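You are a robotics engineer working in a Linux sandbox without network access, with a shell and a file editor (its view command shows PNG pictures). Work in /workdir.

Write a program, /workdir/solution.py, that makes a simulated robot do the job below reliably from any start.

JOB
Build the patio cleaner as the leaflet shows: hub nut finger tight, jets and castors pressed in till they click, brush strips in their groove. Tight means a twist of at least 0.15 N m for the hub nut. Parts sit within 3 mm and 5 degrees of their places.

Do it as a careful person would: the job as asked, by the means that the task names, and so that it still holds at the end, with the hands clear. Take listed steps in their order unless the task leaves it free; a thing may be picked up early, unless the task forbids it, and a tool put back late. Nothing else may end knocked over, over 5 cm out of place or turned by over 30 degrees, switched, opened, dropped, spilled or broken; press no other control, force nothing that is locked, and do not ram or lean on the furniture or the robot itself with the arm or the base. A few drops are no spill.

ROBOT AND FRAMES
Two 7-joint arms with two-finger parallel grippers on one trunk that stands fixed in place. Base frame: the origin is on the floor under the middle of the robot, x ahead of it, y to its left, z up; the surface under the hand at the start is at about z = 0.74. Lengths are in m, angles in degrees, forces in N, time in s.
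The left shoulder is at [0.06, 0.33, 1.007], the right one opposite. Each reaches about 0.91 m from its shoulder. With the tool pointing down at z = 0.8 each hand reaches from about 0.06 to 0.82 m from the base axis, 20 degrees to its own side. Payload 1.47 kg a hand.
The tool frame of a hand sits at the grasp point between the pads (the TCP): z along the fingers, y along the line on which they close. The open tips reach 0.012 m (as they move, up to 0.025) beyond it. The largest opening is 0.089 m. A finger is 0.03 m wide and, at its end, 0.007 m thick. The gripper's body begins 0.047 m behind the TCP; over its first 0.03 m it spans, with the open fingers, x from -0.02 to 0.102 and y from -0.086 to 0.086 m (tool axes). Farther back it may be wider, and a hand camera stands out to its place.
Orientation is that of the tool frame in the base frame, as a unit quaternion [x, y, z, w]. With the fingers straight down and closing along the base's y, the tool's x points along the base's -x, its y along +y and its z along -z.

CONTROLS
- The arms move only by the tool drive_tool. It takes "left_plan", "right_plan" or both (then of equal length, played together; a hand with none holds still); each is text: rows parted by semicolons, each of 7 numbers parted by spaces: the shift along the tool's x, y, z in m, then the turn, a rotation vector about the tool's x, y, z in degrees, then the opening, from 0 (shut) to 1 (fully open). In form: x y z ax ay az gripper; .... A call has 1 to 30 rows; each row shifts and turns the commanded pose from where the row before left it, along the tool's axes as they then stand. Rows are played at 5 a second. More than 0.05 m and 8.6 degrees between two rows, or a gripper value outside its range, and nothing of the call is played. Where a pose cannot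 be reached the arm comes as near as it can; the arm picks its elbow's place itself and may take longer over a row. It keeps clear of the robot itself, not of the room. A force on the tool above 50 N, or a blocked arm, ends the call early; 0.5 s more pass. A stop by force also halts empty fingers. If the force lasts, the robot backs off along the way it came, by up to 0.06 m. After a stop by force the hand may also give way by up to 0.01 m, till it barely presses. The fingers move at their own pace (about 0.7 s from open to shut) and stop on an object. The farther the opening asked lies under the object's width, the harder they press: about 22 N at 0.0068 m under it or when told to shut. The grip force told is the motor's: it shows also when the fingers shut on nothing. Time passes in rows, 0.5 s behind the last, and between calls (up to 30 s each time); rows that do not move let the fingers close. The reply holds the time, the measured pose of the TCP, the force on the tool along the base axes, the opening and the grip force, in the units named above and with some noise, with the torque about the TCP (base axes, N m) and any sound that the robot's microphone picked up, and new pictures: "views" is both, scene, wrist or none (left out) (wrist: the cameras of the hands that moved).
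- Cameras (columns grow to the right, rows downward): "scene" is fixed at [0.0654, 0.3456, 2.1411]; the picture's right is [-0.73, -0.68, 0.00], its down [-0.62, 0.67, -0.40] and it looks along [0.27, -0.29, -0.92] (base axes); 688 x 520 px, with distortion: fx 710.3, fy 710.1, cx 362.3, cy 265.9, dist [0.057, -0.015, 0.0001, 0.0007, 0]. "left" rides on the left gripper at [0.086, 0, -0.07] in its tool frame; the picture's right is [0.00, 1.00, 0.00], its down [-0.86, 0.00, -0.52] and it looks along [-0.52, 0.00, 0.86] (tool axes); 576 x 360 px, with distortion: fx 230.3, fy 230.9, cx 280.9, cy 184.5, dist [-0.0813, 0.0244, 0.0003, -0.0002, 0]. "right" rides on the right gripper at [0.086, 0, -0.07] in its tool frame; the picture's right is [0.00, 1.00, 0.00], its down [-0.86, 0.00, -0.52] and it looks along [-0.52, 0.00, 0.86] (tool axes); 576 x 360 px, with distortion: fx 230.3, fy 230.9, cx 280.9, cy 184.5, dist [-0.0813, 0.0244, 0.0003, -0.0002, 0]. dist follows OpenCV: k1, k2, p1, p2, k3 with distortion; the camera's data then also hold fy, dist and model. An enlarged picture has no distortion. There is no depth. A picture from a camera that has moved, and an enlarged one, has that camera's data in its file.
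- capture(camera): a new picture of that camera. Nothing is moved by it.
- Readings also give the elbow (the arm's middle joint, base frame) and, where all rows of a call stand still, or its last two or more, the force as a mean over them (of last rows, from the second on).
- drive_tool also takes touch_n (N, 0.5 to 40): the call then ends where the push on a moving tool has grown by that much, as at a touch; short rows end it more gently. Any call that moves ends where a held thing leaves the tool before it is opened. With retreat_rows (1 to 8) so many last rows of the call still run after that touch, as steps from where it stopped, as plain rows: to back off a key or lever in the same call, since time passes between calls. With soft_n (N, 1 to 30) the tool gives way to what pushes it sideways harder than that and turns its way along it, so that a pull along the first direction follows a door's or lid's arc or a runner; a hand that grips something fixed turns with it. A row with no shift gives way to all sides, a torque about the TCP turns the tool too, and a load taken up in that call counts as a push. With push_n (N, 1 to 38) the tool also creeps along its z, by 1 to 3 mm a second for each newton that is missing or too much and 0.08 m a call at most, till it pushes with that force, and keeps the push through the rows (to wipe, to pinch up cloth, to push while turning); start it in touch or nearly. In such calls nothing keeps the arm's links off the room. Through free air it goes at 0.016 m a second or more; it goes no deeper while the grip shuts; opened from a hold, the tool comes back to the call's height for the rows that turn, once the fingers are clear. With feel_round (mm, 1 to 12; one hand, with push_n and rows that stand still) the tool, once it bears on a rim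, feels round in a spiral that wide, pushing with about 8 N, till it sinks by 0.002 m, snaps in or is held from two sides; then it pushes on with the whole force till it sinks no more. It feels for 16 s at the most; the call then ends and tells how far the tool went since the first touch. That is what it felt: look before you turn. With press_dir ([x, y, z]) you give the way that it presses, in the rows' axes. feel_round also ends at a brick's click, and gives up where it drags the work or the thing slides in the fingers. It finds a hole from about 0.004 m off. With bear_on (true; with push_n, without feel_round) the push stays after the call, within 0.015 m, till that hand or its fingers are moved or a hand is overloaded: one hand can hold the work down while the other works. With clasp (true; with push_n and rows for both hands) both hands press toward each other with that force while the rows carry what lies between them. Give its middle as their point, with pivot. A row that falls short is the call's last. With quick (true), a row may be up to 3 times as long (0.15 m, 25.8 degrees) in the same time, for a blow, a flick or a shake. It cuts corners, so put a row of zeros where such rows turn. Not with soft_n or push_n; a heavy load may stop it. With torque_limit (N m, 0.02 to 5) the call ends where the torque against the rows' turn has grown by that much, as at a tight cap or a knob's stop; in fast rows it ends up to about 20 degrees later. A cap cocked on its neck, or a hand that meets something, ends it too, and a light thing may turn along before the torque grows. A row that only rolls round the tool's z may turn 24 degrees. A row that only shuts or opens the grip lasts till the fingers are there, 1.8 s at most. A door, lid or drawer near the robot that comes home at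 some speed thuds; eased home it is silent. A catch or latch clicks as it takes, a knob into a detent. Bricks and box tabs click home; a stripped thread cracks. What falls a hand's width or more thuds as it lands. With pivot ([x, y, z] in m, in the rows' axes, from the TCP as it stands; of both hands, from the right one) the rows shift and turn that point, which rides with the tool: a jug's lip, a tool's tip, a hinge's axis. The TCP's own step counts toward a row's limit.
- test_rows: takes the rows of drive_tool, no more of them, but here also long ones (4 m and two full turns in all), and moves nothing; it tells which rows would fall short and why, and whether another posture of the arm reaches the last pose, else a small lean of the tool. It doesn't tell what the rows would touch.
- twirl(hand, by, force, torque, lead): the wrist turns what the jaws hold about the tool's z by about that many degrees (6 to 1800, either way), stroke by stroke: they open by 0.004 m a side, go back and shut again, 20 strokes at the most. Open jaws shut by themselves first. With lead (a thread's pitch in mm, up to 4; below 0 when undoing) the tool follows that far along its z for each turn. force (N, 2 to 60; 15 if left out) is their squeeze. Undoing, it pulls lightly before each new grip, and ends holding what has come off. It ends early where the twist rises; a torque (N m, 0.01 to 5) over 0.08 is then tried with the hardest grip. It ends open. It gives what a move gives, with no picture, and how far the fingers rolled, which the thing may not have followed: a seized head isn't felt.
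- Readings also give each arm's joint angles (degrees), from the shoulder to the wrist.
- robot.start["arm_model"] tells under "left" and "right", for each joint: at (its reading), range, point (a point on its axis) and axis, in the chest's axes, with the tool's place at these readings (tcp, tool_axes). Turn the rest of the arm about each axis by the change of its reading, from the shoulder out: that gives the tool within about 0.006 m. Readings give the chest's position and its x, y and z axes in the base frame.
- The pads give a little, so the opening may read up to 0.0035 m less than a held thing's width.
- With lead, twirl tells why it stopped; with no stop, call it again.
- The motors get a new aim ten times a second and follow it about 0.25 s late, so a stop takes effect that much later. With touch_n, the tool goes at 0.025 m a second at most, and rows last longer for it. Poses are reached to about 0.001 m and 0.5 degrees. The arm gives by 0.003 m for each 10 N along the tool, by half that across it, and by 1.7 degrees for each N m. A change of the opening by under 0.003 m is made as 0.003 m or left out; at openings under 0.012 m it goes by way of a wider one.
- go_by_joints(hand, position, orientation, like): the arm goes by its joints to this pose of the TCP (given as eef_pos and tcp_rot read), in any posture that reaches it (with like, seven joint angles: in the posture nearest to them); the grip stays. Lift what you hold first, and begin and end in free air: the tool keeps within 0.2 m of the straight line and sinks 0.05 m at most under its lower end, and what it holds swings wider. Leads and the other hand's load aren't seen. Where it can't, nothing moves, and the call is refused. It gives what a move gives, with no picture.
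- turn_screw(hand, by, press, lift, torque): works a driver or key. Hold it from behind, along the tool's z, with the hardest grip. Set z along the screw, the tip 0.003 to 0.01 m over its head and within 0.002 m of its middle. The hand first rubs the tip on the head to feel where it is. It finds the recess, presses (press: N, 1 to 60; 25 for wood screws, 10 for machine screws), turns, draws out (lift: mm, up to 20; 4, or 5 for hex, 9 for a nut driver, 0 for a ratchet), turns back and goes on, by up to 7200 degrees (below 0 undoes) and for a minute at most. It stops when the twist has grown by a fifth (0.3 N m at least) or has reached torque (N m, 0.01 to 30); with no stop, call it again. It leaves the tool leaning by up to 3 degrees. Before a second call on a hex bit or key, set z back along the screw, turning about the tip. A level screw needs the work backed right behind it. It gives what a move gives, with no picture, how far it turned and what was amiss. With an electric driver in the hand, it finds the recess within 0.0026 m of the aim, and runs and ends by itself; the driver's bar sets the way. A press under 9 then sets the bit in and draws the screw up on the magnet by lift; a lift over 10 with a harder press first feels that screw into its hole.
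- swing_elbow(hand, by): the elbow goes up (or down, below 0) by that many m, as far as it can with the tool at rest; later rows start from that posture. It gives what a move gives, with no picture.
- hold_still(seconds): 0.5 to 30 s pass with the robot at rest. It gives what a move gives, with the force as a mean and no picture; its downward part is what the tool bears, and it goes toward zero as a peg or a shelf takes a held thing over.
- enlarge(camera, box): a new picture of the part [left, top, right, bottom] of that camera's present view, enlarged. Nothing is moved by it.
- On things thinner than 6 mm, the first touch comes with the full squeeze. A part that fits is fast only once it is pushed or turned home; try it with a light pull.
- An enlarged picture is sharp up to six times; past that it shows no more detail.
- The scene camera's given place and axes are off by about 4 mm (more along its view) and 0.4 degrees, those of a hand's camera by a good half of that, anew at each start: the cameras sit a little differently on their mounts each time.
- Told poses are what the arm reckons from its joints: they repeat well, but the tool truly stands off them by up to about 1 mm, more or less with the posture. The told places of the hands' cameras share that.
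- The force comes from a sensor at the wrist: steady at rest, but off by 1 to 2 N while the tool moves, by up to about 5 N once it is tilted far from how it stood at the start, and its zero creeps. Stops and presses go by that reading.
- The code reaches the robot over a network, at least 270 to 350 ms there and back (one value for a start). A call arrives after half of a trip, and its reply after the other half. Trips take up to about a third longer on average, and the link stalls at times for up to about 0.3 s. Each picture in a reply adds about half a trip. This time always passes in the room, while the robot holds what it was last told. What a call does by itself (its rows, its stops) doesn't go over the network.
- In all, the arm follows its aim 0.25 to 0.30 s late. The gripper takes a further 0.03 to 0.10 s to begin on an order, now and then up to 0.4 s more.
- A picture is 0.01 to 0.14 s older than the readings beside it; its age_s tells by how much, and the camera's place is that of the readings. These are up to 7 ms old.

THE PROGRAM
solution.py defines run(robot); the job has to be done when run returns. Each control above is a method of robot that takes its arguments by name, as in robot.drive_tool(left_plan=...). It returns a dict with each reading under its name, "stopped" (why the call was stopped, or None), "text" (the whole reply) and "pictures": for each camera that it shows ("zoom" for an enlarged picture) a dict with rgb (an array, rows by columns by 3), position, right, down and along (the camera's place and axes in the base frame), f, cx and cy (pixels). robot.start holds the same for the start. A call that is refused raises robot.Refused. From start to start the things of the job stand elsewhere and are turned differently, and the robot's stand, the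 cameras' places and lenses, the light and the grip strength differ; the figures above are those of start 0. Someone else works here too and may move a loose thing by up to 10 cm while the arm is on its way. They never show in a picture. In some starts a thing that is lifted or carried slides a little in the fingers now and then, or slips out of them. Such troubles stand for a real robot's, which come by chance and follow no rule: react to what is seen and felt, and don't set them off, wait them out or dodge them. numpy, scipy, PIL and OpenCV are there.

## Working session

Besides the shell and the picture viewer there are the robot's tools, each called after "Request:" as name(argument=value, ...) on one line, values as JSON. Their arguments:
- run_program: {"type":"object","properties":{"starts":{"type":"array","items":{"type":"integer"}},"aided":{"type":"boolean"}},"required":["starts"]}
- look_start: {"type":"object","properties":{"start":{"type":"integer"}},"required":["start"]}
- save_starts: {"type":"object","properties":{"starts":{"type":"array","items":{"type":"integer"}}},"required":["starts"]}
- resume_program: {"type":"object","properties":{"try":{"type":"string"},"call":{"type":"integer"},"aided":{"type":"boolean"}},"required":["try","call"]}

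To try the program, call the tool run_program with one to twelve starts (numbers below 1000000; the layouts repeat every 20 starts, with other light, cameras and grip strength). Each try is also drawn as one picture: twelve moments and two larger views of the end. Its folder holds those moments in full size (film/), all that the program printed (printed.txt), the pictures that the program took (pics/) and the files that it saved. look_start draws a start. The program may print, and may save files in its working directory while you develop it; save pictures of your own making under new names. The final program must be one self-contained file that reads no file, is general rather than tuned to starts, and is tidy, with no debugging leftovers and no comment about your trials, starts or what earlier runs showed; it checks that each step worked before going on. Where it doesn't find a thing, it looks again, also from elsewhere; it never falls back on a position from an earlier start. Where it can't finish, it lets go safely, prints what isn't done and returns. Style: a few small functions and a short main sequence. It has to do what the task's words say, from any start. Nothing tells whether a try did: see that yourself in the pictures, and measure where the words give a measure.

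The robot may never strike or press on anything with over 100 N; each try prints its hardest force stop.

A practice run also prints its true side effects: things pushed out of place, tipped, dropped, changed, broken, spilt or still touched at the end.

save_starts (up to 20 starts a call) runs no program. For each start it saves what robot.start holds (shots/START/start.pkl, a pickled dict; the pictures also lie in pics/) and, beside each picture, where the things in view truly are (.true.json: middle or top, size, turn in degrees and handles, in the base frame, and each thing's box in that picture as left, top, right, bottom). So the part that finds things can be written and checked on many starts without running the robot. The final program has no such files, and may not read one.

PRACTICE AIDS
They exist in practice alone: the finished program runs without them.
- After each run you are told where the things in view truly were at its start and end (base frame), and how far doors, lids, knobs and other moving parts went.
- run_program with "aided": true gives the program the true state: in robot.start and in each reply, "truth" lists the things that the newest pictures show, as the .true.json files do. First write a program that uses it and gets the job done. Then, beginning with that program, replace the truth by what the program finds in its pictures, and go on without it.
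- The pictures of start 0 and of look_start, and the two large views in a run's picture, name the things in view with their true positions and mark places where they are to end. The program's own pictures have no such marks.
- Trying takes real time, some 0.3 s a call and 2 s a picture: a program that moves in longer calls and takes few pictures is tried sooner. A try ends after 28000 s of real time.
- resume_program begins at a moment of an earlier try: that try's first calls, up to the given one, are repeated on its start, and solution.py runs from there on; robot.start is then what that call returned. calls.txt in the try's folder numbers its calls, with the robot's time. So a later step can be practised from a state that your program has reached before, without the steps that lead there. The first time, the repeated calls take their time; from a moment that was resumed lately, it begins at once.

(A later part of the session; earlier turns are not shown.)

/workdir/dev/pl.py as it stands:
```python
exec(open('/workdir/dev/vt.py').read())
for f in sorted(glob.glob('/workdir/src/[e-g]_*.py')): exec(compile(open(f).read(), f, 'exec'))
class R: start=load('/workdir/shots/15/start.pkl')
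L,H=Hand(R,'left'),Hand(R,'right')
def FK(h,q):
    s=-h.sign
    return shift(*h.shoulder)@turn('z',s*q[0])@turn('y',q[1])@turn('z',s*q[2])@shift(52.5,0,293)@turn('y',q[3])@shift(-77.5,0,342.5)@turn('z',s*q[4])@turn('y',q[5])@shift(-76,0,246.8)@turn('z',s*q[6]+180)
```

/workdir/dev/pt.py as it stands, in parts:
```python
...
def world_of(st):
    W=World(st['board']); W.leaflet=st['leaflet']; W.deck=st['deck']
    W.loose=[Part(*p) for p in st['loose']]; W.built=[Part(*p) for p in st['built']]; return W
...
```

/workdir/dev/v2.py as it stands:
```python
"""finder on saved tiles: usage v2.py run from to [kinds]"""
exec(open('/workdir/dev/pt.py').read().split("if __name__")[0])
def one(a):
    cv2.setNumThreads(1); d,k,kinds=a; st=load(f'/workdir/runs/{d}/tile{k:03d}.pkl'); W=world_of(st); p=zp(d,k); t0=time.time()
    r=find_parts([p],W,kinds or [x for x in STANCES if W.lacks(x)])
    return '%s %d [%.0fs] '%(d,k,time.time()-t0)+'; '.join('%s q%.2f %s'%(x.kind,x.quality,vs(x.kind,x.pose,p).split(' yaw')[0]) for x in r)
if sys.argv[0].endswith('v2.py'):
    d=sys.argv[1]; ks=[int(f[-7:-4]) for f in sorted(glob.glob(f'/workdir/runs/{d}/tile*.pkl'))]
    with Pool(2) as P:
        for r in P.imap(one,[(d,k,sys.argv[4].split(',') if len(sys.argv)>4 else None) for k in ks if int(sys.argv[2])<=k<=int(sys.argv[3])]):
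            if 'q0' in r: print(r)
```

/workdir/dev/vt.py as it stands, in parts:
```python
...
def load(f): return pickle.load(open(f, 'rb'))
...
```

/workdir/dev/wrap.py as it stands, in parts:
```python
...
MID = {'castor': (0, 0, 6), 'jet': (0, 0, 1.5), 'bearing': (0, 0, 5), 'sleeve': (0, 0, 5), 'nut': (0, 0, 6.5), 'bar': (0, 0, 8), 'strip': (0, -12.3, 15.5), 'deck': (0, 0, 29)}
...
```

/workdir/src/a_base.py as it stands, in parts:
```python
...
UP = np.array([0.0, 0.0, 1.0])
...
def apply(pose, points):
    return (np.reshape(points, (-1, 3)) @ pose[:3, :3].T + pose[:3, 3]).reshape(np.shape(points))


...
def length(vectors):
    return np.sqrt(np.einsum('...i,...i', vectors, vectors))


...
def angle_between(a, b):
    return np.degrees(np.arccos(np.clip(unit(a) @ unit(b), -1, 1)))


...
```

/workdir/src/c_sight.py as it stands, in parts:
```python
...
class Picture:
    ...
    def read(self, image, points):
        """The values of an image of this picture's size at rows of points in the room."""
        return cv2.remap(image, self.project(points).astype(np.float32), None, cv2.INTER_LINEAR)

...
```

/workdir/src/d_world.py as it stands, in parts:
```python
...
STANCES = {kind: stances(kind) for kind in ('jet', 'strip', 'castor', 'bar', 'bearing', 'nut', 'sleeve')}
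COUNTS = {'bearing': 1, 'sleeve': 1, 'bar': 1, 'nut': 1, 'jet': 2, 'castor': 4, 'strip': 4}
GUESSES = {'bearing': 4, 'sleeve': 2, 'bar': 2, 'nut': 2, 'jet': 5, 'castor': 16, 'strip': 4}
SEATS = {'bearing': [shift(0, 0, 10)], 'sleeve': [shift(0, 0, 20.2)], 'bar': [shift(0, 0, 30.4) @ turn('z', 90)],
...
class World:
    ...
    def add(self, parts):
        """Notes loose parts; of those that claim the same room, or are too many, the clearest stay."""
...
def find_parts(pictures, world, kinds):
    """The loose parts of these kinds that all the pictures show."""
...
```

```bash
cd /workdir && sed -i "s/GUESSES = {'bearing': 4, 'sleeve': 2, 'bar': 2, 'nut': 2,/GUESSES = {'bearing': 25, 'sleeve': 25, 'bar': 2, 'nut': 25,/" src/d_world.py && cat > dev/v3.py <<'E'
"""first survey of runs: best detections per kind against truth"""
exec(open('/workdir/dev/pt.py').read().split("if __name__")[0])
KINDS=sys.argv[2].split(',') if len(sys.argv)>2 else list(STANCES)
def one(d):
    cv2.setNumThreads(1); name=os.path.basename(d); fs=sorted(glob.glob(d+'/tile*.pkl'))[:9]; st=load(fs[-1]); W=world_of(st); W.loose=[]; allp=[]; T=[]; t0=time.time()
    for f in fs:
        p=zp(name,int(f[-7:-4])); r=find_parts([p],W,KINDS); W.add(r); allp+=r; T+=p.truth
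    def good(x):
        c=apply(x.pose,MID[x.kind]); return [t for t in T if x.kind in t['name'] and length(np.array(t['centre'])*1000-c)<12]
    out=[]
    for k in KINDS:
        mine=[x for x in W.loose if x.kind==k]; false=[x.quality for x in allp if x.kind==k and not good(x)]
        out.append(k[:3]+' '+','.join(('%.2f'%x.quality)[1:]+('!FALSE' if not good(x) else '!t%.0f/%d'%(angle_between(x.pose[:3,2],UP),good(x)[0]['tilt']) if abs(angle_between(x.pose[:3,2],UP)-good(x)[0]['tilt'])>20 else '') for x in mine)+('!MISS' if len(mine)<COUNTS[k] else '')+(' (f%s)'%('%.2f'%max(false))[1:] if false else ''))
    return '%s [%.0fs] '%(name,time.time()-t0)+' | '.join(out)
with Pool(2) as P:
    for r in P.imap(one,sorted(sum([glob.glob('/workdir/runs/'+g) for g in sys.argv[1].split(',')],[]))): print(r,flush=True)
E
export OMP_NUM_THREADS=1; python3 dev/v2.py 018_start9 54 64 nut; python3 dev/v2.py 018_start2 60 90 nut; python3 dev/v3.py '014_*,018_*'
```

```text
018_start9 55 [1s] nut q0.26 err [-81.4 184.4   2.4] tilt 97.8/180; nut q0.31 err [-74.8 196.3   1.2] tilt 106.0/180
018_start9 57 [2s] nut q0.26 err [ -3.  261.2   2.2] tilt 99.4/180
018_start9 60 [1s] nut q0.41 err [ 1.1 -0.1  1.4] tilt 0.0/180
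018_start9 61 [0s] nut q0.27 err [-81.4 182.8   4.5] tilt 74.9/180
018_start2 60 [1s] nut q0.25 err [-3.4  0.3  1.8] tilt 90.0/90
018_start2 64 [1s] nut q0.31 err [-0.7 -0.6  1.9] tilt 90.0/90
018_start2 70 [2s] nut q0.44 err [-0.7 -0.3  1.8] tilt 90.0/90
018_start2 77 [0s] nut q0.35 err [-0.3 -1.3  1.8] tilt 90.0/90
018_start2 78 [1s] nut q0.29 err [-1.  -1.   1.8] tilt 90.0/90
018_start2 83 [1s] nut q0.26 err [-0.6  0.2  1.8] tilt 90.0/90
018_start2 88 [1s] nut q0.26 err [-129.   290.6   -5.1] tilt 99.7/90
014_start0 [43s] jet .57,.46 | str .60,.60,.56,.55 | cas .56,.51,.46,.39!t120/90 | bar .51 | bea .47 | nut .68 | sle .58 (f.48)
014_start1 [42s] jet .57,.50 | str .56,.47,.45,.44 | cas .51,.50,.42!t125/90,.37 (f.36) | bar .67 | bea .58 | nut .70 (f.26) | sle .62 (f.42)
014_start10 [42s] jet .55,.46 | str .64,.59,.58,.48 | cas .51,.45,.45,.43 (f.28) | bar .52 | bea .54 | nut .71 (f.25) | sle .58 (f.57)
014_start12 [45s] jet .52,.41 | str .64,.61,.55!FALSE,.53 (f.55) | cas .57,.49,.45,.41 | bar .48 | bea .52 | nut .74 | sle .59 (f.55)
014_start14 [45s] jet .60,.49 | str .60,.59,.55,.53 | cas .53,.47,.44,.31 | bar .55 | bea .46 | nut .63 (f.26) | sle .54 (f.38)
014_start15 [51s] jet .53,.51 | str .61,.56,.45,.43 | cas .57,.47,.43,.36 (f.33) | bar .62 | bea .45 | nut .73 (f.52) | sle .54 (f.49)
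014_start16 [48s] jet .60,.49 | str .66,.62,.54,.50 | cas .59,.49,.48,.35!t108/131 | bar .43 | bea .49 | nut .70 (f.54) | sle .59 (f.32)
014_start17 [45s] jet .53,.53 | str .54,.51,.48,.44 | cas .52,.43,.40,.32!t8/90 | bar .53 | bea .50 | nut .71 | sle .59 (f.45)
014_start19 [44s] jet .56,.49 | str .58,.52,.52,.48!FALSE (f.48) | cas .50,.50,.47,.46 | bar !MISS | bea !MISS | nut .71 (f.26) | sle .60!FALSE (f.60)
014_start3 [44s] jet .65,.51 | str .57,.57,.52,.47 | cas .55,.52,.43,.35!t180/90 | bar .64 | bea .46 | nut .67 | sle .56 (f.46)
014_start5 [50s] jet .49,.43 | str .54,.50,.49,.41 (f.26) | cas .56,.53,.45,.38 | bar .56 (f.25) | bea .51!FALSE (f.51) | nut .72 | sle .57 (f.31)
014_start8 [46s] jet .59,.48 | str .60,.56,.55,.54 (f.31) | cas .58,.52,.40,.39 | bar .63 (f.25) | bea .53 | nut .75 (f.36) | sle .60 (f.45)
018_start0 [45s] jet .58,.47 | str .60,.59,.57,.54 | cas .52,.51,.50,.36!t169/90 | bar .46 | bea .48 | nut .65 (f.28) | sle .59 (f.33)
018_start1 [49s] jet .51,.49 | str .54,.49,.47,.44 | cas .55,.54,.48,.44 | bar .66 | bea .57 | nut .70 (f.28) | sle .60 (f.32)
018_start11 [41s] jet .55,.47 | str .56,.48,.44,.37 | cas .53,.46,.43,.42 (f.39) | bar .45 (f.26) | bea .53 | nut .69 (f.35) | sle .57 (f.33)
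018_start13 [47s] jet .49,.48 | str .62,.57,.53,.50 | cas .52,.48,.40,.37 | bar .52 (f.28) | bea .46 | nut .70 (f.25) | sle .61 (f.38)
018_start14 [48s] jet .63,.47 | str .59,.58,.54,.54 | cas .51,.44,.44,.44 | bar .54 | bea .45 | nut .63 | sle .52 (f.44)
018_start16 [53s] jet .61,.46 | str .64,.62,.56,.48 | cas .58,.56,.47,.46 (f.29) | bar .55 | bea .49 | nut .70 (f.57) | sle .59!FALSE (f.59)
018_start2 [46s] jet .61,.49 | str .68,.64,.59,.51 (f.39) | cas .46,.46,.45,.31 (f.40) | bar .64 | bea .52 | nut .67 (f.27) | sle .52 (f.31)
018_start4 [56s] jet .55,.43 | str .64,.58,.55,.50 | cas .54,.43,.42,.42 (f.28) | bar .57 | bea .51 | nut !MISS (f.29) | sle .60 (f.47)
018_start6 [44s] jet .55,.54 | str .61,.58,.55,.54 | cas .55,.51,.48,.38 | bar .63 | bea .42 | nut .47 | sle .58 (f.56)
018_start7 [50s] jet .52,.47 | str .60,.56,.53,.44 (f.55) | cas .59,.48,.46,.42 | bar .62 | bea .36!t25/0 | nut .38 | sle .59 (f.38)
018_start8 [51s] jet .55,.47 | str .59,.57,.55,.52 (f.33) | cas .57,.51,.43,.36 (f.28) | bar .62 (f.26) | bea .53 | nut .70 (f.36) | sle .60 (f.41)
Still running in the background as job /tmp/bash_jobs.1000/023b591620b8 (pid 7603).
```

```bash
cd /workdir && for r in 014_start19 014_start5 014_start12 018_start4 018_start6 018_start7; do grep -m1 " scan " runs/$r/log.txt | cut -c1-330; done; export OMP_NUM_THREADS=1; for r in 018_start4 018_start6 018_start7; do python3 dev/v2.py $r 0 17 nut; done;  python3 dev/v2.py 018_start16 0 17 nut,sleeve
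```

```text
 142.4 scan z17 #45 [48s] nut(345,-317)0.65 str(459,239)0.58 jet(468,-167)0.56 str(519,239)0.52 str(335,256)0.52 sle(468,-350)0.52 cas(573,-165)0.50 cas(665,-190)0.50 jet(630,-317)0.49 str(643,237)0.48 cas(329,-38)0.47 cas(626,-366)0.46 bar(422,-250)0.30
 134.3 scan z17 #44 [47s] nut(467,-366)0.62 sle(477,-320)0.59 bar(525,-297)0.56 cas(777,-318)0.56 str(568,191)0.54 cas(582,-346)0.53 bea(417,-232)0.51 str(511,241)0.50 str(407,236)0.49 jet(634,-329)0.49 cas(670,-264)0.45 jet(769,-269)0.43 str(717,231)0.41 cas(628,-211)0.38
 151.6 scan z17 #52 [48s] nut(452,-355)0.68 str(409,189)0.64 sle(372,-229)0.61 str(469,190)0.61 cas(481,-211)0.57 str(598,267)0.55 str(308,197)0.53 bea(273,-262)0.53 jet(568,-315)0.52 cas(629,-168)0.49 bar(289,-395)0.48 cas(388,-323)0.45 jet(479,-285)0.41 cas(364,-280)0.41
 138.1 scan z17 #44 [47s] str(459,337)0.64 sle(341,48)0.60 str(520,340)0.58 bar(382,-244)0.57 jet(604,-41)0.55 str(591,384)0.55 cas(634,-32)0.54 bea(345,-57)0.51 str(396,340)0.50 nut(391,-142)0.45 cas(625,-89)0.43 jet(504,-289)0.43 cas(531,-211)0.42 cas(662,-205)0.42
 140.2 scan z17 #48 [39s] bar(427,-250)0.63 str(459,238)0.61 str(324,278)0.58 sle(528,-267)0.57 jet(625,-165)0.55 cas(533,-162)0.55 str(581,282)0.55 str(519,240)0.54 jet(350,-44)0.54 cas(623,-339)0.51 cas(648,-232)0.48 nut(370,-250)0.48 bea(315,-202)0.42 cas(333,-321)0.38
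 133.1 scan z17 #45 [43s] bar(476,-200)0.62 str(508,288)0.60 cas(517,-104)0.59 sle(438,-272)0.58 str(569,289)0.56 str(606,366)0.53 jet(670,-135)0.52 nut(389,-166)0.50 cas(704,3)0.48 jet(538,-240)0.47 cas(669,-288)0.46 str(375,291)0.44 cas(658,-205)0.42 bea(416,-122)0.38
018_start4 7 [2s] nut q0.27 err [ 55.5 527.5   4.4] tilt 101.7/0
018_start4 11 [1s] nut q0.29 err [-14.1 424.6   7.6] tilt 97.9/0
018_start4 15 [1s] nut q0.25 err [  68.3 -119.6   -4.9] tilt 96.3/0
018_start6 15 [2s] nut q0.28 err [ 58.9 -77.6   9.5] tilt 83.2/0; nut q0.47 err [ 0.   0.1 -3.1] tilt 8.1/0
018_start7 15 [2s] nut q0.28 err [  88.1 -113.2    6.6] tilt 94.1/0; nut q0.38 err [-0.1 -0.4 -0.5] tilt 0.0/0
018_start16 6 [3s] sleeve q0.25 err [ 12.  558.    6.9] tilt 93.4/0; sleeve q0.31 err [-60.6 539.9  -3.2] tilt 110.4/0
018_start16 7 [2s] nut q0.31 err [137.5 618.1  -0.5] tilt 80.7/0; nut q0.55 err [137.8 602.9   1.1] tilt 70.7/0; nut q0.30 err [138.8 632.1  -0.7] tilt 80.9/0; nut q0.32 err [140.8 647.3  -0. ] tilt 78.1/0
018_start16 8 [3s] nut q0.42 err [150.5 681.3  -3.1] tilt 90.0/0; nut q0.44 err [144.2 560.4  -3.1] tilt 90.0/0; nut q0.46 err [146.3 651.   -3.2] tilt 90.0/0; nut q0.40 err [147.1 625.5  -3.1] tilt 90.0/0; nut q0.45 err [145.8 597.6  -3.1] tilt 90.0/0; sleeve q0.28 err [353.  637.4  -4. ] tilt 90.0/0; sleeve q0.27 err [351.8 625.6  -4. ] tilt 90.0/0; sleeve q0.29 err [349.8 557.6  -4.4] tilt 86.2/0; sleeve q0.29 err [349.8 575.5  -4. ] tilt 90.0/0; sleeve q0.33 err [354.6 655.9  -4.5] tilt 86.4/0; sleeve q0.27 err [351.2 609.1  -4. ] tilt 90.0/0
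018_start16 11 [2s] nut q0.28 err [-134.2  486.9    7.5] tilt 94.4/0; nut q0.27 err [-133.6  490.3    5.8] tilt 96.9/0; sleeve q0.27 err [ -0.4 312.3   6. ] tilt 90.0/0; sleeve q0.30 err [ -0.6 277.9   6.7] tilt 76.9/0; sleeve q0.29 err [ -1.3 316.1   4.4] tilt 85.8/0; sleeve q0.59 err [-60.5 139.9  -3.1] tilt 110.6/0; sleeve q0.49 err [-60.7 171.   -3.6] tilt 110.7/0
018_start16 15 [3s] sleeve q0.53 err [-0.5 -0.7 -0. ] tilt 0.0/0; sleeve q0.36 err [103.2  39.8   4.1] tilt 29.8/0; sleeve q0.38 err [-61.2 -60.7  -4.1] tilt 110.5/0; sleeve q0.34 err [ 81.6 -14.8   5.4] tilt 87.7/0; sleeve q0.44 err [-60.9 -37.   -4. ] tilt 110.5/0
018_start16 16 [3s] nut q0.70 err [-0.7 -2.2 -1.5] tilt 7.8/0; sleeve q0.25 err [197.2  97.6   8.9] tilt 84.4/0
```

```bash
cd /workdir && wc -l src/*.py && cat /tmp/bash_jobs.1000/023b591620b8/stdout | tail -50; cat src/a_base.py src/b_shapes.py
```

```text
  106 src/a_base.py
  112 src/b_shapes.py
  164 src/c_sight.py
  255 src/d_world.py
  185 src/e_hand.py
  300 src/f_plan.py
  419 src/g_job.py
 1541 total
018_start9 55 [1s] nut q0.26 err [-81.4 184.4   2.4] tilt 97.8/180; nut q0.31 err [-74.8 196.3   1.2] tilt 106.0/180
018_start9 57 [2s] nut q0.26 err [ -3.  261.2   2.2] tilt 99.4/180
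018_start9 60 [1s] nut q0.41 err [ 1.1 -0.1  1.4] tilt 0.0/180
018_start9 61 [0s] nut q0.27 err [-81.4 182.8   4.5] tilt 74.9/180
018_start2 60 [1s] nut q0.25 err [-3.4  0.3  1.8] tilt 90.0/90
018_start2 64 [1s] nut q0.31 err [-0.7 -0.6  1.9] tilt 90.0/90
018_start2 70 [2s] nut q0.44 err [-0.7 -0.3  1.8] tilt 90.0/90
018_start2 77 [0s] nut q0.35 err [-0.3 -1.3  1.8] tilt 90.0/90
018_start2 78 [1s] nut q0.29 err [-1.  -1.   1.8] tilt 90.0/90
018_start2 83 [1s] nut q0.26 err [-0.6  0.2  1.8] tilt 90.0/90
018_start2 88 [1s] nut q0.26 err [-129.   290.6   -5.1] tilt 99.7/90
014_start0 [43s] jet .57,.46 | str .60,.60,.56,.55 | cas .56,.51,.46,.39!t120/90 | bar .51 | bea .47 | nut .68 | sle .58 (f.48)
014_start1 [42s] jet .57,.50 | str .56,.47,.45,.44 | cas .51,.50,.42!t125/90,.37 (f.36) | bar .67 | bea .58 | nut .70 (f.26) | sle .62 (f.42)
014_start10 [42s] jet .55,.46 | str .64,.59,.58,.48 | cas .51,.45,.45,.43 (f.28) | bar .52 | bea .54 | nut .71 (f.25) | sle .58 (f.57)
014_start12 [45s] jet .52,.41 | str .64,.61,.55!FALSE,.53 (f.55) | cas .57,.49,.45,.41 | bar .48 | bea .52 | nut .74 | sle .59 (f.55)
014_start14 [45s] jet .60,.49 | str .60,.59,.55,.53 | cas .53,.47,.44,.31 | bar .55 | bea .46 | nut .63 (f.26) | sle .54 (f.38)
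014_start15 [51s] jet .53,.51 | str .61,.56,.45,.43 | cas .57,.47,.43,.36 (f.33) | bar .62 | bea .45 | nut .73 (f.52) | sle .54 (f.49)
014_start16 [48s] jet .60,.49 | str .66,.62,.54,.50 | cas .59,.49,.48,.35!t108/131 | bar .43 | bea .49 | nut .70 (f.54) | sle .59 (f.32)
014_start17 [45s] jet .53,.53 | str .54,.51,.48,.44 | cas .52,.43,.40,.32!t8/90 | bar .53 | bea .50 | nut .71 | sle .59 (f.45)
014_start19 [44s] jet .56,.49 | str .58,.52,.52,.48!FALSE (f.48) | cas .50,.50,.47,.46 | bar !MISS | bea !MISS | nut .71 (f.26) | sle .60!FALSE (f.60)
014_start3 [44s] jet .65,.51 | str .57,.57,.52,.47 | cas .55,.52,.43,.35!t180/90 | bar .64 | bea .46 | nut .67 | sle .56 (f.46)
014_start5 [50s] jet .49,.43 | str .54,.50,.49,.41 (f.26) | cas .56,.53,.45,.38 | bar .56 (f.25) | bea .51!FALSE (f.51) | nut .72 | sle .57 (f.31)
014_start8 [46s] jet .59,.48 | str .60,.56,.55,.54 (f.31) | cas .58,.52,.40,.39 | bar .63 (f.25) | bea .53 | nut .75 (f.36) | sle .60 (f.45)
018_start0 [45s] jet .58,.47 | str .60,.59,.57,.54 | cas .52,.51,.50,.36!t169/90 | bar .46 | bea .48 | nut .65 (f.28) | sle .59 (f.33)
018_start1 [49s] jet .51,.49 | str .54,.49,.47,.44 | cas .55,.54,.48,.44 | bar .66 | bea .57 | nut .70 (f.28) | sle .60 (f.32)
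018_start11 [41s] jet .55,.47 | str .56,.48,.44,.37 | cas .53,.46,.43,.42 (f.39) | bar .45 (f.26) | bea .53 | nut .69 (f.35) | sle .57 (f.33)
018_start13 [47s] jet .49,.48 | str .62,.57,.53,.50 | cas .52,.48,.40,.37 | bar .52 (f.28) | bea .46 | nut .70 (f.25) | sle .61 (f.38)
018_start14 [48s] jet .63,.47 | str .59,.58,.54,.54 | cas .51,.44,.44,.44 | bar .54 | bea .45 | nut .63 | sle .52 (f.44)
018_start16 [53s] jet .61,.46 | str .64,.62,.56,.48 | cas .58,.56,.47,.46 (f.29) | bar .55 | bea .49 | nut .70 (f.57) | sle .59!FALSE (f.59)
018_start2 [46s] jet .61,.49 | str .68,.64,.59,.51 (f.39) | cas .46,.46,.45,.31 (f.40) | bar .64 | bea .52 | nut .67 (f.27) | sle .52 (f.31)
018_start4 [56s] jet .55,.43 | str .64,.58,.55,.50 | cas .54,.43,.42,.42 (f.28) | bar .57 | bea .51 | nut !MISS (f.29) | sle .60 (f.47)
018_start6 [44s] jet .55,.54 | str .61,.58,.55,.54 | cas .55,.51,.48,.38 | bar .63 | bea .42 | nut .47 | sle .58 (f.56)
018_start7 [50s] jet .52,.47 | str .60,.56,.53,.44 (f.55) | cas .59,.48,.46,.42 | bar .62 | bea .36!t25/0 | nut .38 | sle .59 (f.38)
018_start8 [51s] jet .55,.47 | str .59,.57,.55,.52 (f.33) | cas .57,.51,.43,.36 (f.28) | bar .62 (f.26) | bea .53 | nut .70 (f.36) | sle .60 (f.41)
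018_start9 [48s] jet .46,.45 | str .64,.57,.57,.52 | cas .50,.45!t176/90,.44,.36!t111/90 | bar .57 (f.31) | bea .50 | nut .71 (f.25) | sle .59 (f.40)
"""Builds the patio cleaner: hub stack, jets, castors and brush strips.

Lengths are in mm, angles in degrees, forces in N. A pose is a 4 x 4 matrix in the base frame.
"""
import collections
import copy
import itertools

import cv2
import numpy as np
from scipy import ndimage
from scipy.optimize import least_squares
from scipy.spatial import ConvexHull, cKDTree
from scipy.spatial.transform import Rotation

TABLE, BOARD = 740.0, 750.0
UP = np.array([0.0, 0.0, 1.0])


# ---------------------------------------------------------------- geometry

def frame(axes=np.eye(3), origin=(0, 0, 0)):
    pose = np.eye(4)
    pose[:3, :3], pose[:3, 3] = axes, origin
    return pose


def shift(x, y, z):
    return frame(origin=(x, y, z))


def turn(axis, angle):
    return frame(Rotation.from_euler(axis, angle, degrees=True).as_matrix())


def nudge(step):
    """The pose of a shift and a rotation vector."""
    return frame(Rotation.from_rotvec(step[3:], degrees=True).as_matrix(), step[:3])


def difference(a, b):
    """The shift and rotation vector, in the base's axes, that lead from pose a to pose b."""
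    return np.r_[b[:3, 3] - a[:3, 3], Rotation.from_matrix(b[:3, :3] @ a[:3, :3].T).as_rotvec(degrees=True)]


def stepped(pose, step):
    """The pose that lies this difference away."""
    return frame(nudge(step)[:3, :3] @ pose[:3, :3], pose[:3, 3] + step[:3])


def apply(pose, points):
    return (np.reshape(points, (-1, 3)) @ pose[:3, :3].T + pose[:3, 3]).reshape(np.shape(points))


def inverse(pose):
    return frame(pose[:3, :3].T, -pose[:3, 3] @ pose[:3, :3])


def length(vectors):
    return np.sqrt(np.einsum('...i,...i', vectors, vectors))


def unit(vectors):
    return vectors / (length(vectors)[..., None] + 1e-12)


def azimuth(vector):
    return np.degrees(np.arctan2(vector[..., 1], vector[..., 0]))


def angle_between(a, b):
    return np.degrees(np.arccos(np.clip(unit(a) @ unit(b), -1, 1)))


def swing(a, b):
    """The shortest turn that takes one direction to another, as a rotation vector."""
    return unit(np.cross(a, b)) * angle_between(a, b)


def rotation(vector):
    return nudge(np.r_[0, 0, 0, vector])


def about(point, motion):
    """A motion made about this point in place of the origin."""
    return shift(*point) @ motion @ shift(*np.negative(point))


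def raised(pose, height):
    return shift(0, 0, height) @ pose


def around(centre, x, y, z=0):
    """The corners of a box with these half sizes."""
    return centre + np.array(list(itertools.product((-x, x), (-y, y), (-z, z))))


def wrap(angle):
    return (angle + 180) % 360 - 180


def spread(low, high, pitch):
    """The middles of equal steps, each at most a pitch long, between two values or points."""
    count = max(1, int(np.ceil(np.linalg.norm(np.subtract(high, low)) / pitch)))
    return np.linspace(low, high, 2 * count + 1)[1::2]


# ---------------------------------------------------------------- shapes of the parts

class Piece:
    """A turned body, given by rows of (height, bore radius, outer radius), over an arc about the y axis."""

    def __init__(self, colour, rows, place=np.eye(4), arc=360):
        self.colour, self.rows, self.place, self.arc = colour, np.array(rows, float), place, np.radians(arc)
        self.outline = self.rows[:, [2, 0]]
        self.section = np.vstack([self.outline, self.rows[::-1, [1, 0]]])
        self.sides = [(a, b) for a, b in zip(self.section, np.roll(self.section, 1, 0)) if length(a - b) and a[0] + b[0]]

    def circle(self, radius, height, pitch):
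        angles = spread(-self.arc / 2 * radius, self.arc / 2 * radius, pitch) / max(radius, 1e-6)
        out = np.c_[np.sin(angles), np.cos(angles), 0 * angles]
        return radius * out + height * UP, np.cross(UP, out)

    def line(self, a, b, angle, pitch):
        ends = [[r * np.sin(angle), r * np.cos(angle), z] for r, z in (a, b)]
        points = spread(*ends, pitch)
        return points, np.tile(unit(np.subtract(*ends)), (len(points), 1))

    def edges(self, eye, pitch):
        """Points on the creases and on the limbs as seen from the eye, and their directions."""
        eye = apply(inverse(self.place), eye)
        curves = [self.circle(r, z, pitch) for r, z in np.unique(self.section, axis=0) if r > 0]
        for a, b in zip(self.outline, self.outline[1:]):
            cosine = (a[0] + (b[0] - a[0]) / (b[1] - a[1]) * (eye[2] - a[1])) / (length(eye[:2]) + 1e-9)
            if abs(cosine) < 1 and self.arc > 6:
                curves += [self.line(a, b, np.arctan2(*eye[:2]) + s * np.arccos(cosine), pitch) for s in (1, -1)]
        if self.arc < 6 and len(self.outline) > 1:
            curves += [self.line(a, b, s * self.arc / 2, pitch) for s in (1, -1) for a, b in self.sides]
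        points, directions = map(np.vstack, zip(*curves))
        return apply(self.place, points), directions @ self.place[:3, :3].T

    def skin(self, pitch):
        """Points all over the surface, and their normals."""
        points, normals = [], []
        for a, b in self.sides:
            rise, run = unit(a - b)[::-1]
            for radius, height in spread(a, b, pitch):
                circle, directions = self.circle(radius, height, pitch)
                points.append(circle)
                normals.append(rise * np.cross(directions, UP) - run * UP)
        return apply(self.place, np.vstack(points)), np.vstack(normals) @ self.place[:3, :3].T

    def holds(self, points, margin=0.1):
        x, y, z = np.moveaxis(apply(inverse(self.place), points), -1, 0)
        heights, bores, radii = self.rows.T
        radius = np.hypot(x, y)
        return ((z > heights[0] + margin) & (z < heights[-1] - margin) & (np.abs(np.arctan2(x, y)) <= self.arc / 2)
                & (radius > np.interp(z, heights, bores) + margin) & (radius < np.interp(z, heights, radii) - margin))


class Shape:
    """A rigid thing made of pieces. The gain makes up for edges that are faint by nature."""

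    def __init__(self, pitch, *pieces, gain=1):
        self.pitch, self.pieces, self.gain = pitch, pieces, gain
        self.cloud = np.vstack([piece.skin(2.5)[0] for piece in pieces])
        self.paints = [(piece.colour, *piece.skin(2 * pitch)) for piece in pieces if piece.colour]

    def seen(self, points, eye):
        rays = points[:, None] + unit(eye - points)[:, None] * np.geomspace(0.4, 36, 14)[:, None]
        return ~np.any([piece.holds(rays).any(1) for piece in self.pieces], 0)

    def edges(self, eye):
        points, directions = map(np.vstack, zip(*[piece.edges(eye, self.pitch) for piece in self.pieces]))
        seen = self.seen(points, eye)
        return points[seen], directions[seen]


def face(bore, radius, height, place=np.eye(4), arc=360, colour=None):
    return Piece(colour, [(height, bore, radius)], place, arc)


def ring(bore, radius, height, inner, outer, place=np.eye(4), colour=None):
    """A ring with chamfers of these sizes on its inner and outer edges."""
    ends, depth = (bore + inner, radius - outer), max(inner, outer)
    return Piece(colour, [(0, *ends), (depth, bore, radius), (height - depth, bore, radius), (height, *ends)], place)


def rule(x, y, yaw, size, breadth):
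    """A straight line on the leaflet."""
    return Piece(None, [(0, 0, breadth / 2), (size, 0, breadth / 2)], SLOPE @ shift(x, y, 0) @ turn('z', yaw) @ turn('y', 90))


SLOPE = turn('y', -63)
LEAFLET_PRINT = Shape(4, face(0, 34, 0, SLOPE @ shift(47.5, -102, 0)), rule(96, -203, 90, 406, 1.6), rule(7, 0, 0, 89, 1.6),
                      rule(0, -210, 90, 420, 0.2), rule(0, -210, 0, 130, 0.2), rule(0, 210, 0, 130, 0.2))
LUGS = [turn('z', angle) @ shift(136, 0, 0) for angle in (45, -45, 135, -135)]
DECK = Shape(3, face(0, 90.9, 5.5), face(17.2, 19.5, 13.7), face(103.7, 106.6, 41.2), face(115.1, 119.1, 41.2),
             *[face(0, 12, 41.2, lug @ turn('z', -90), 180) for lug in LUGS], *[face(0, 5.1, 40.8, lug) for lug in LUGS])
SOCKETS = [shift(x, 0, 15.6) for x in (83.1, -83.1)]
SHAPES = {
    'bearing': Shape(1.5, ring(6.2, 16, 10.2, 1, 0.8), face(9, 13.5, 10.2, colour='blue')),
    'sleeve': Shape(1.2, ring(6.2, 11.1, 10.2, 0.8, 0.6), face(7, 10.5, 10.2, colour='white')),
    'bar': Shape(1.5, ring(6.2, 14.6, 15.6, 0.8, 0.6),
                 Piece(None, [(-76, 0, 4.8), (76, 0, 4.8)], shift(0, 0, 7.3) @ turn('y', 90)),
                 *[ring(4.6, 8.6, 14, 0.9, 0.5, socket @ shift(0, 0, -14)) for socket in SOCKETS],
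                 *[face(5.5, 8.1, 0, socket, colour='brass') for socket in SOCKETS], gain=1.3),
    'nut': Shape(1.5, ring(5.35, 13.9, 10.5, 0.3, 0.6, shift(0, 0, 2.4), 'brass'),
                 Piece(None, [(0, 6.2, 8.5), (0.85, 5.35, 9), (2.4, 5.35, 9)])),
    'jet': Shape(1, Piece('red', [(0, 0, 9), (11.6, 0, 8.45), (13, 0, 6.9)]), face(0, 3.5, 13.2),
                 Piece('brass', [(-10.3, 0, 3.3), (-9.1, 0, 4.5), (0, 0, 4.5)])),
    'castor': Shape(1.5, Piece('black', [(0, 0, 12.6), (17.8, 0, 12.6), (21, 0, 10.5)]),
                    Piece(None, [(21, 0, 9), (26.5, 0, 3.5)]),
                    Piece(None, [(-15.1, 0, 3.6), (-13.6, 0, 5), (0, 0, 5)])),
    'strip': Shape(2.5, Piece('grey', [(12.5, 108.7, 113.3), (31, 108, 114)], shift(0, -111, 0), 78),
                   Piece('brass', [(0, 107.2, 114.8), (12.5, 107.2, 114.8)], shift(0, -111, 0), 78.8)),
}
```

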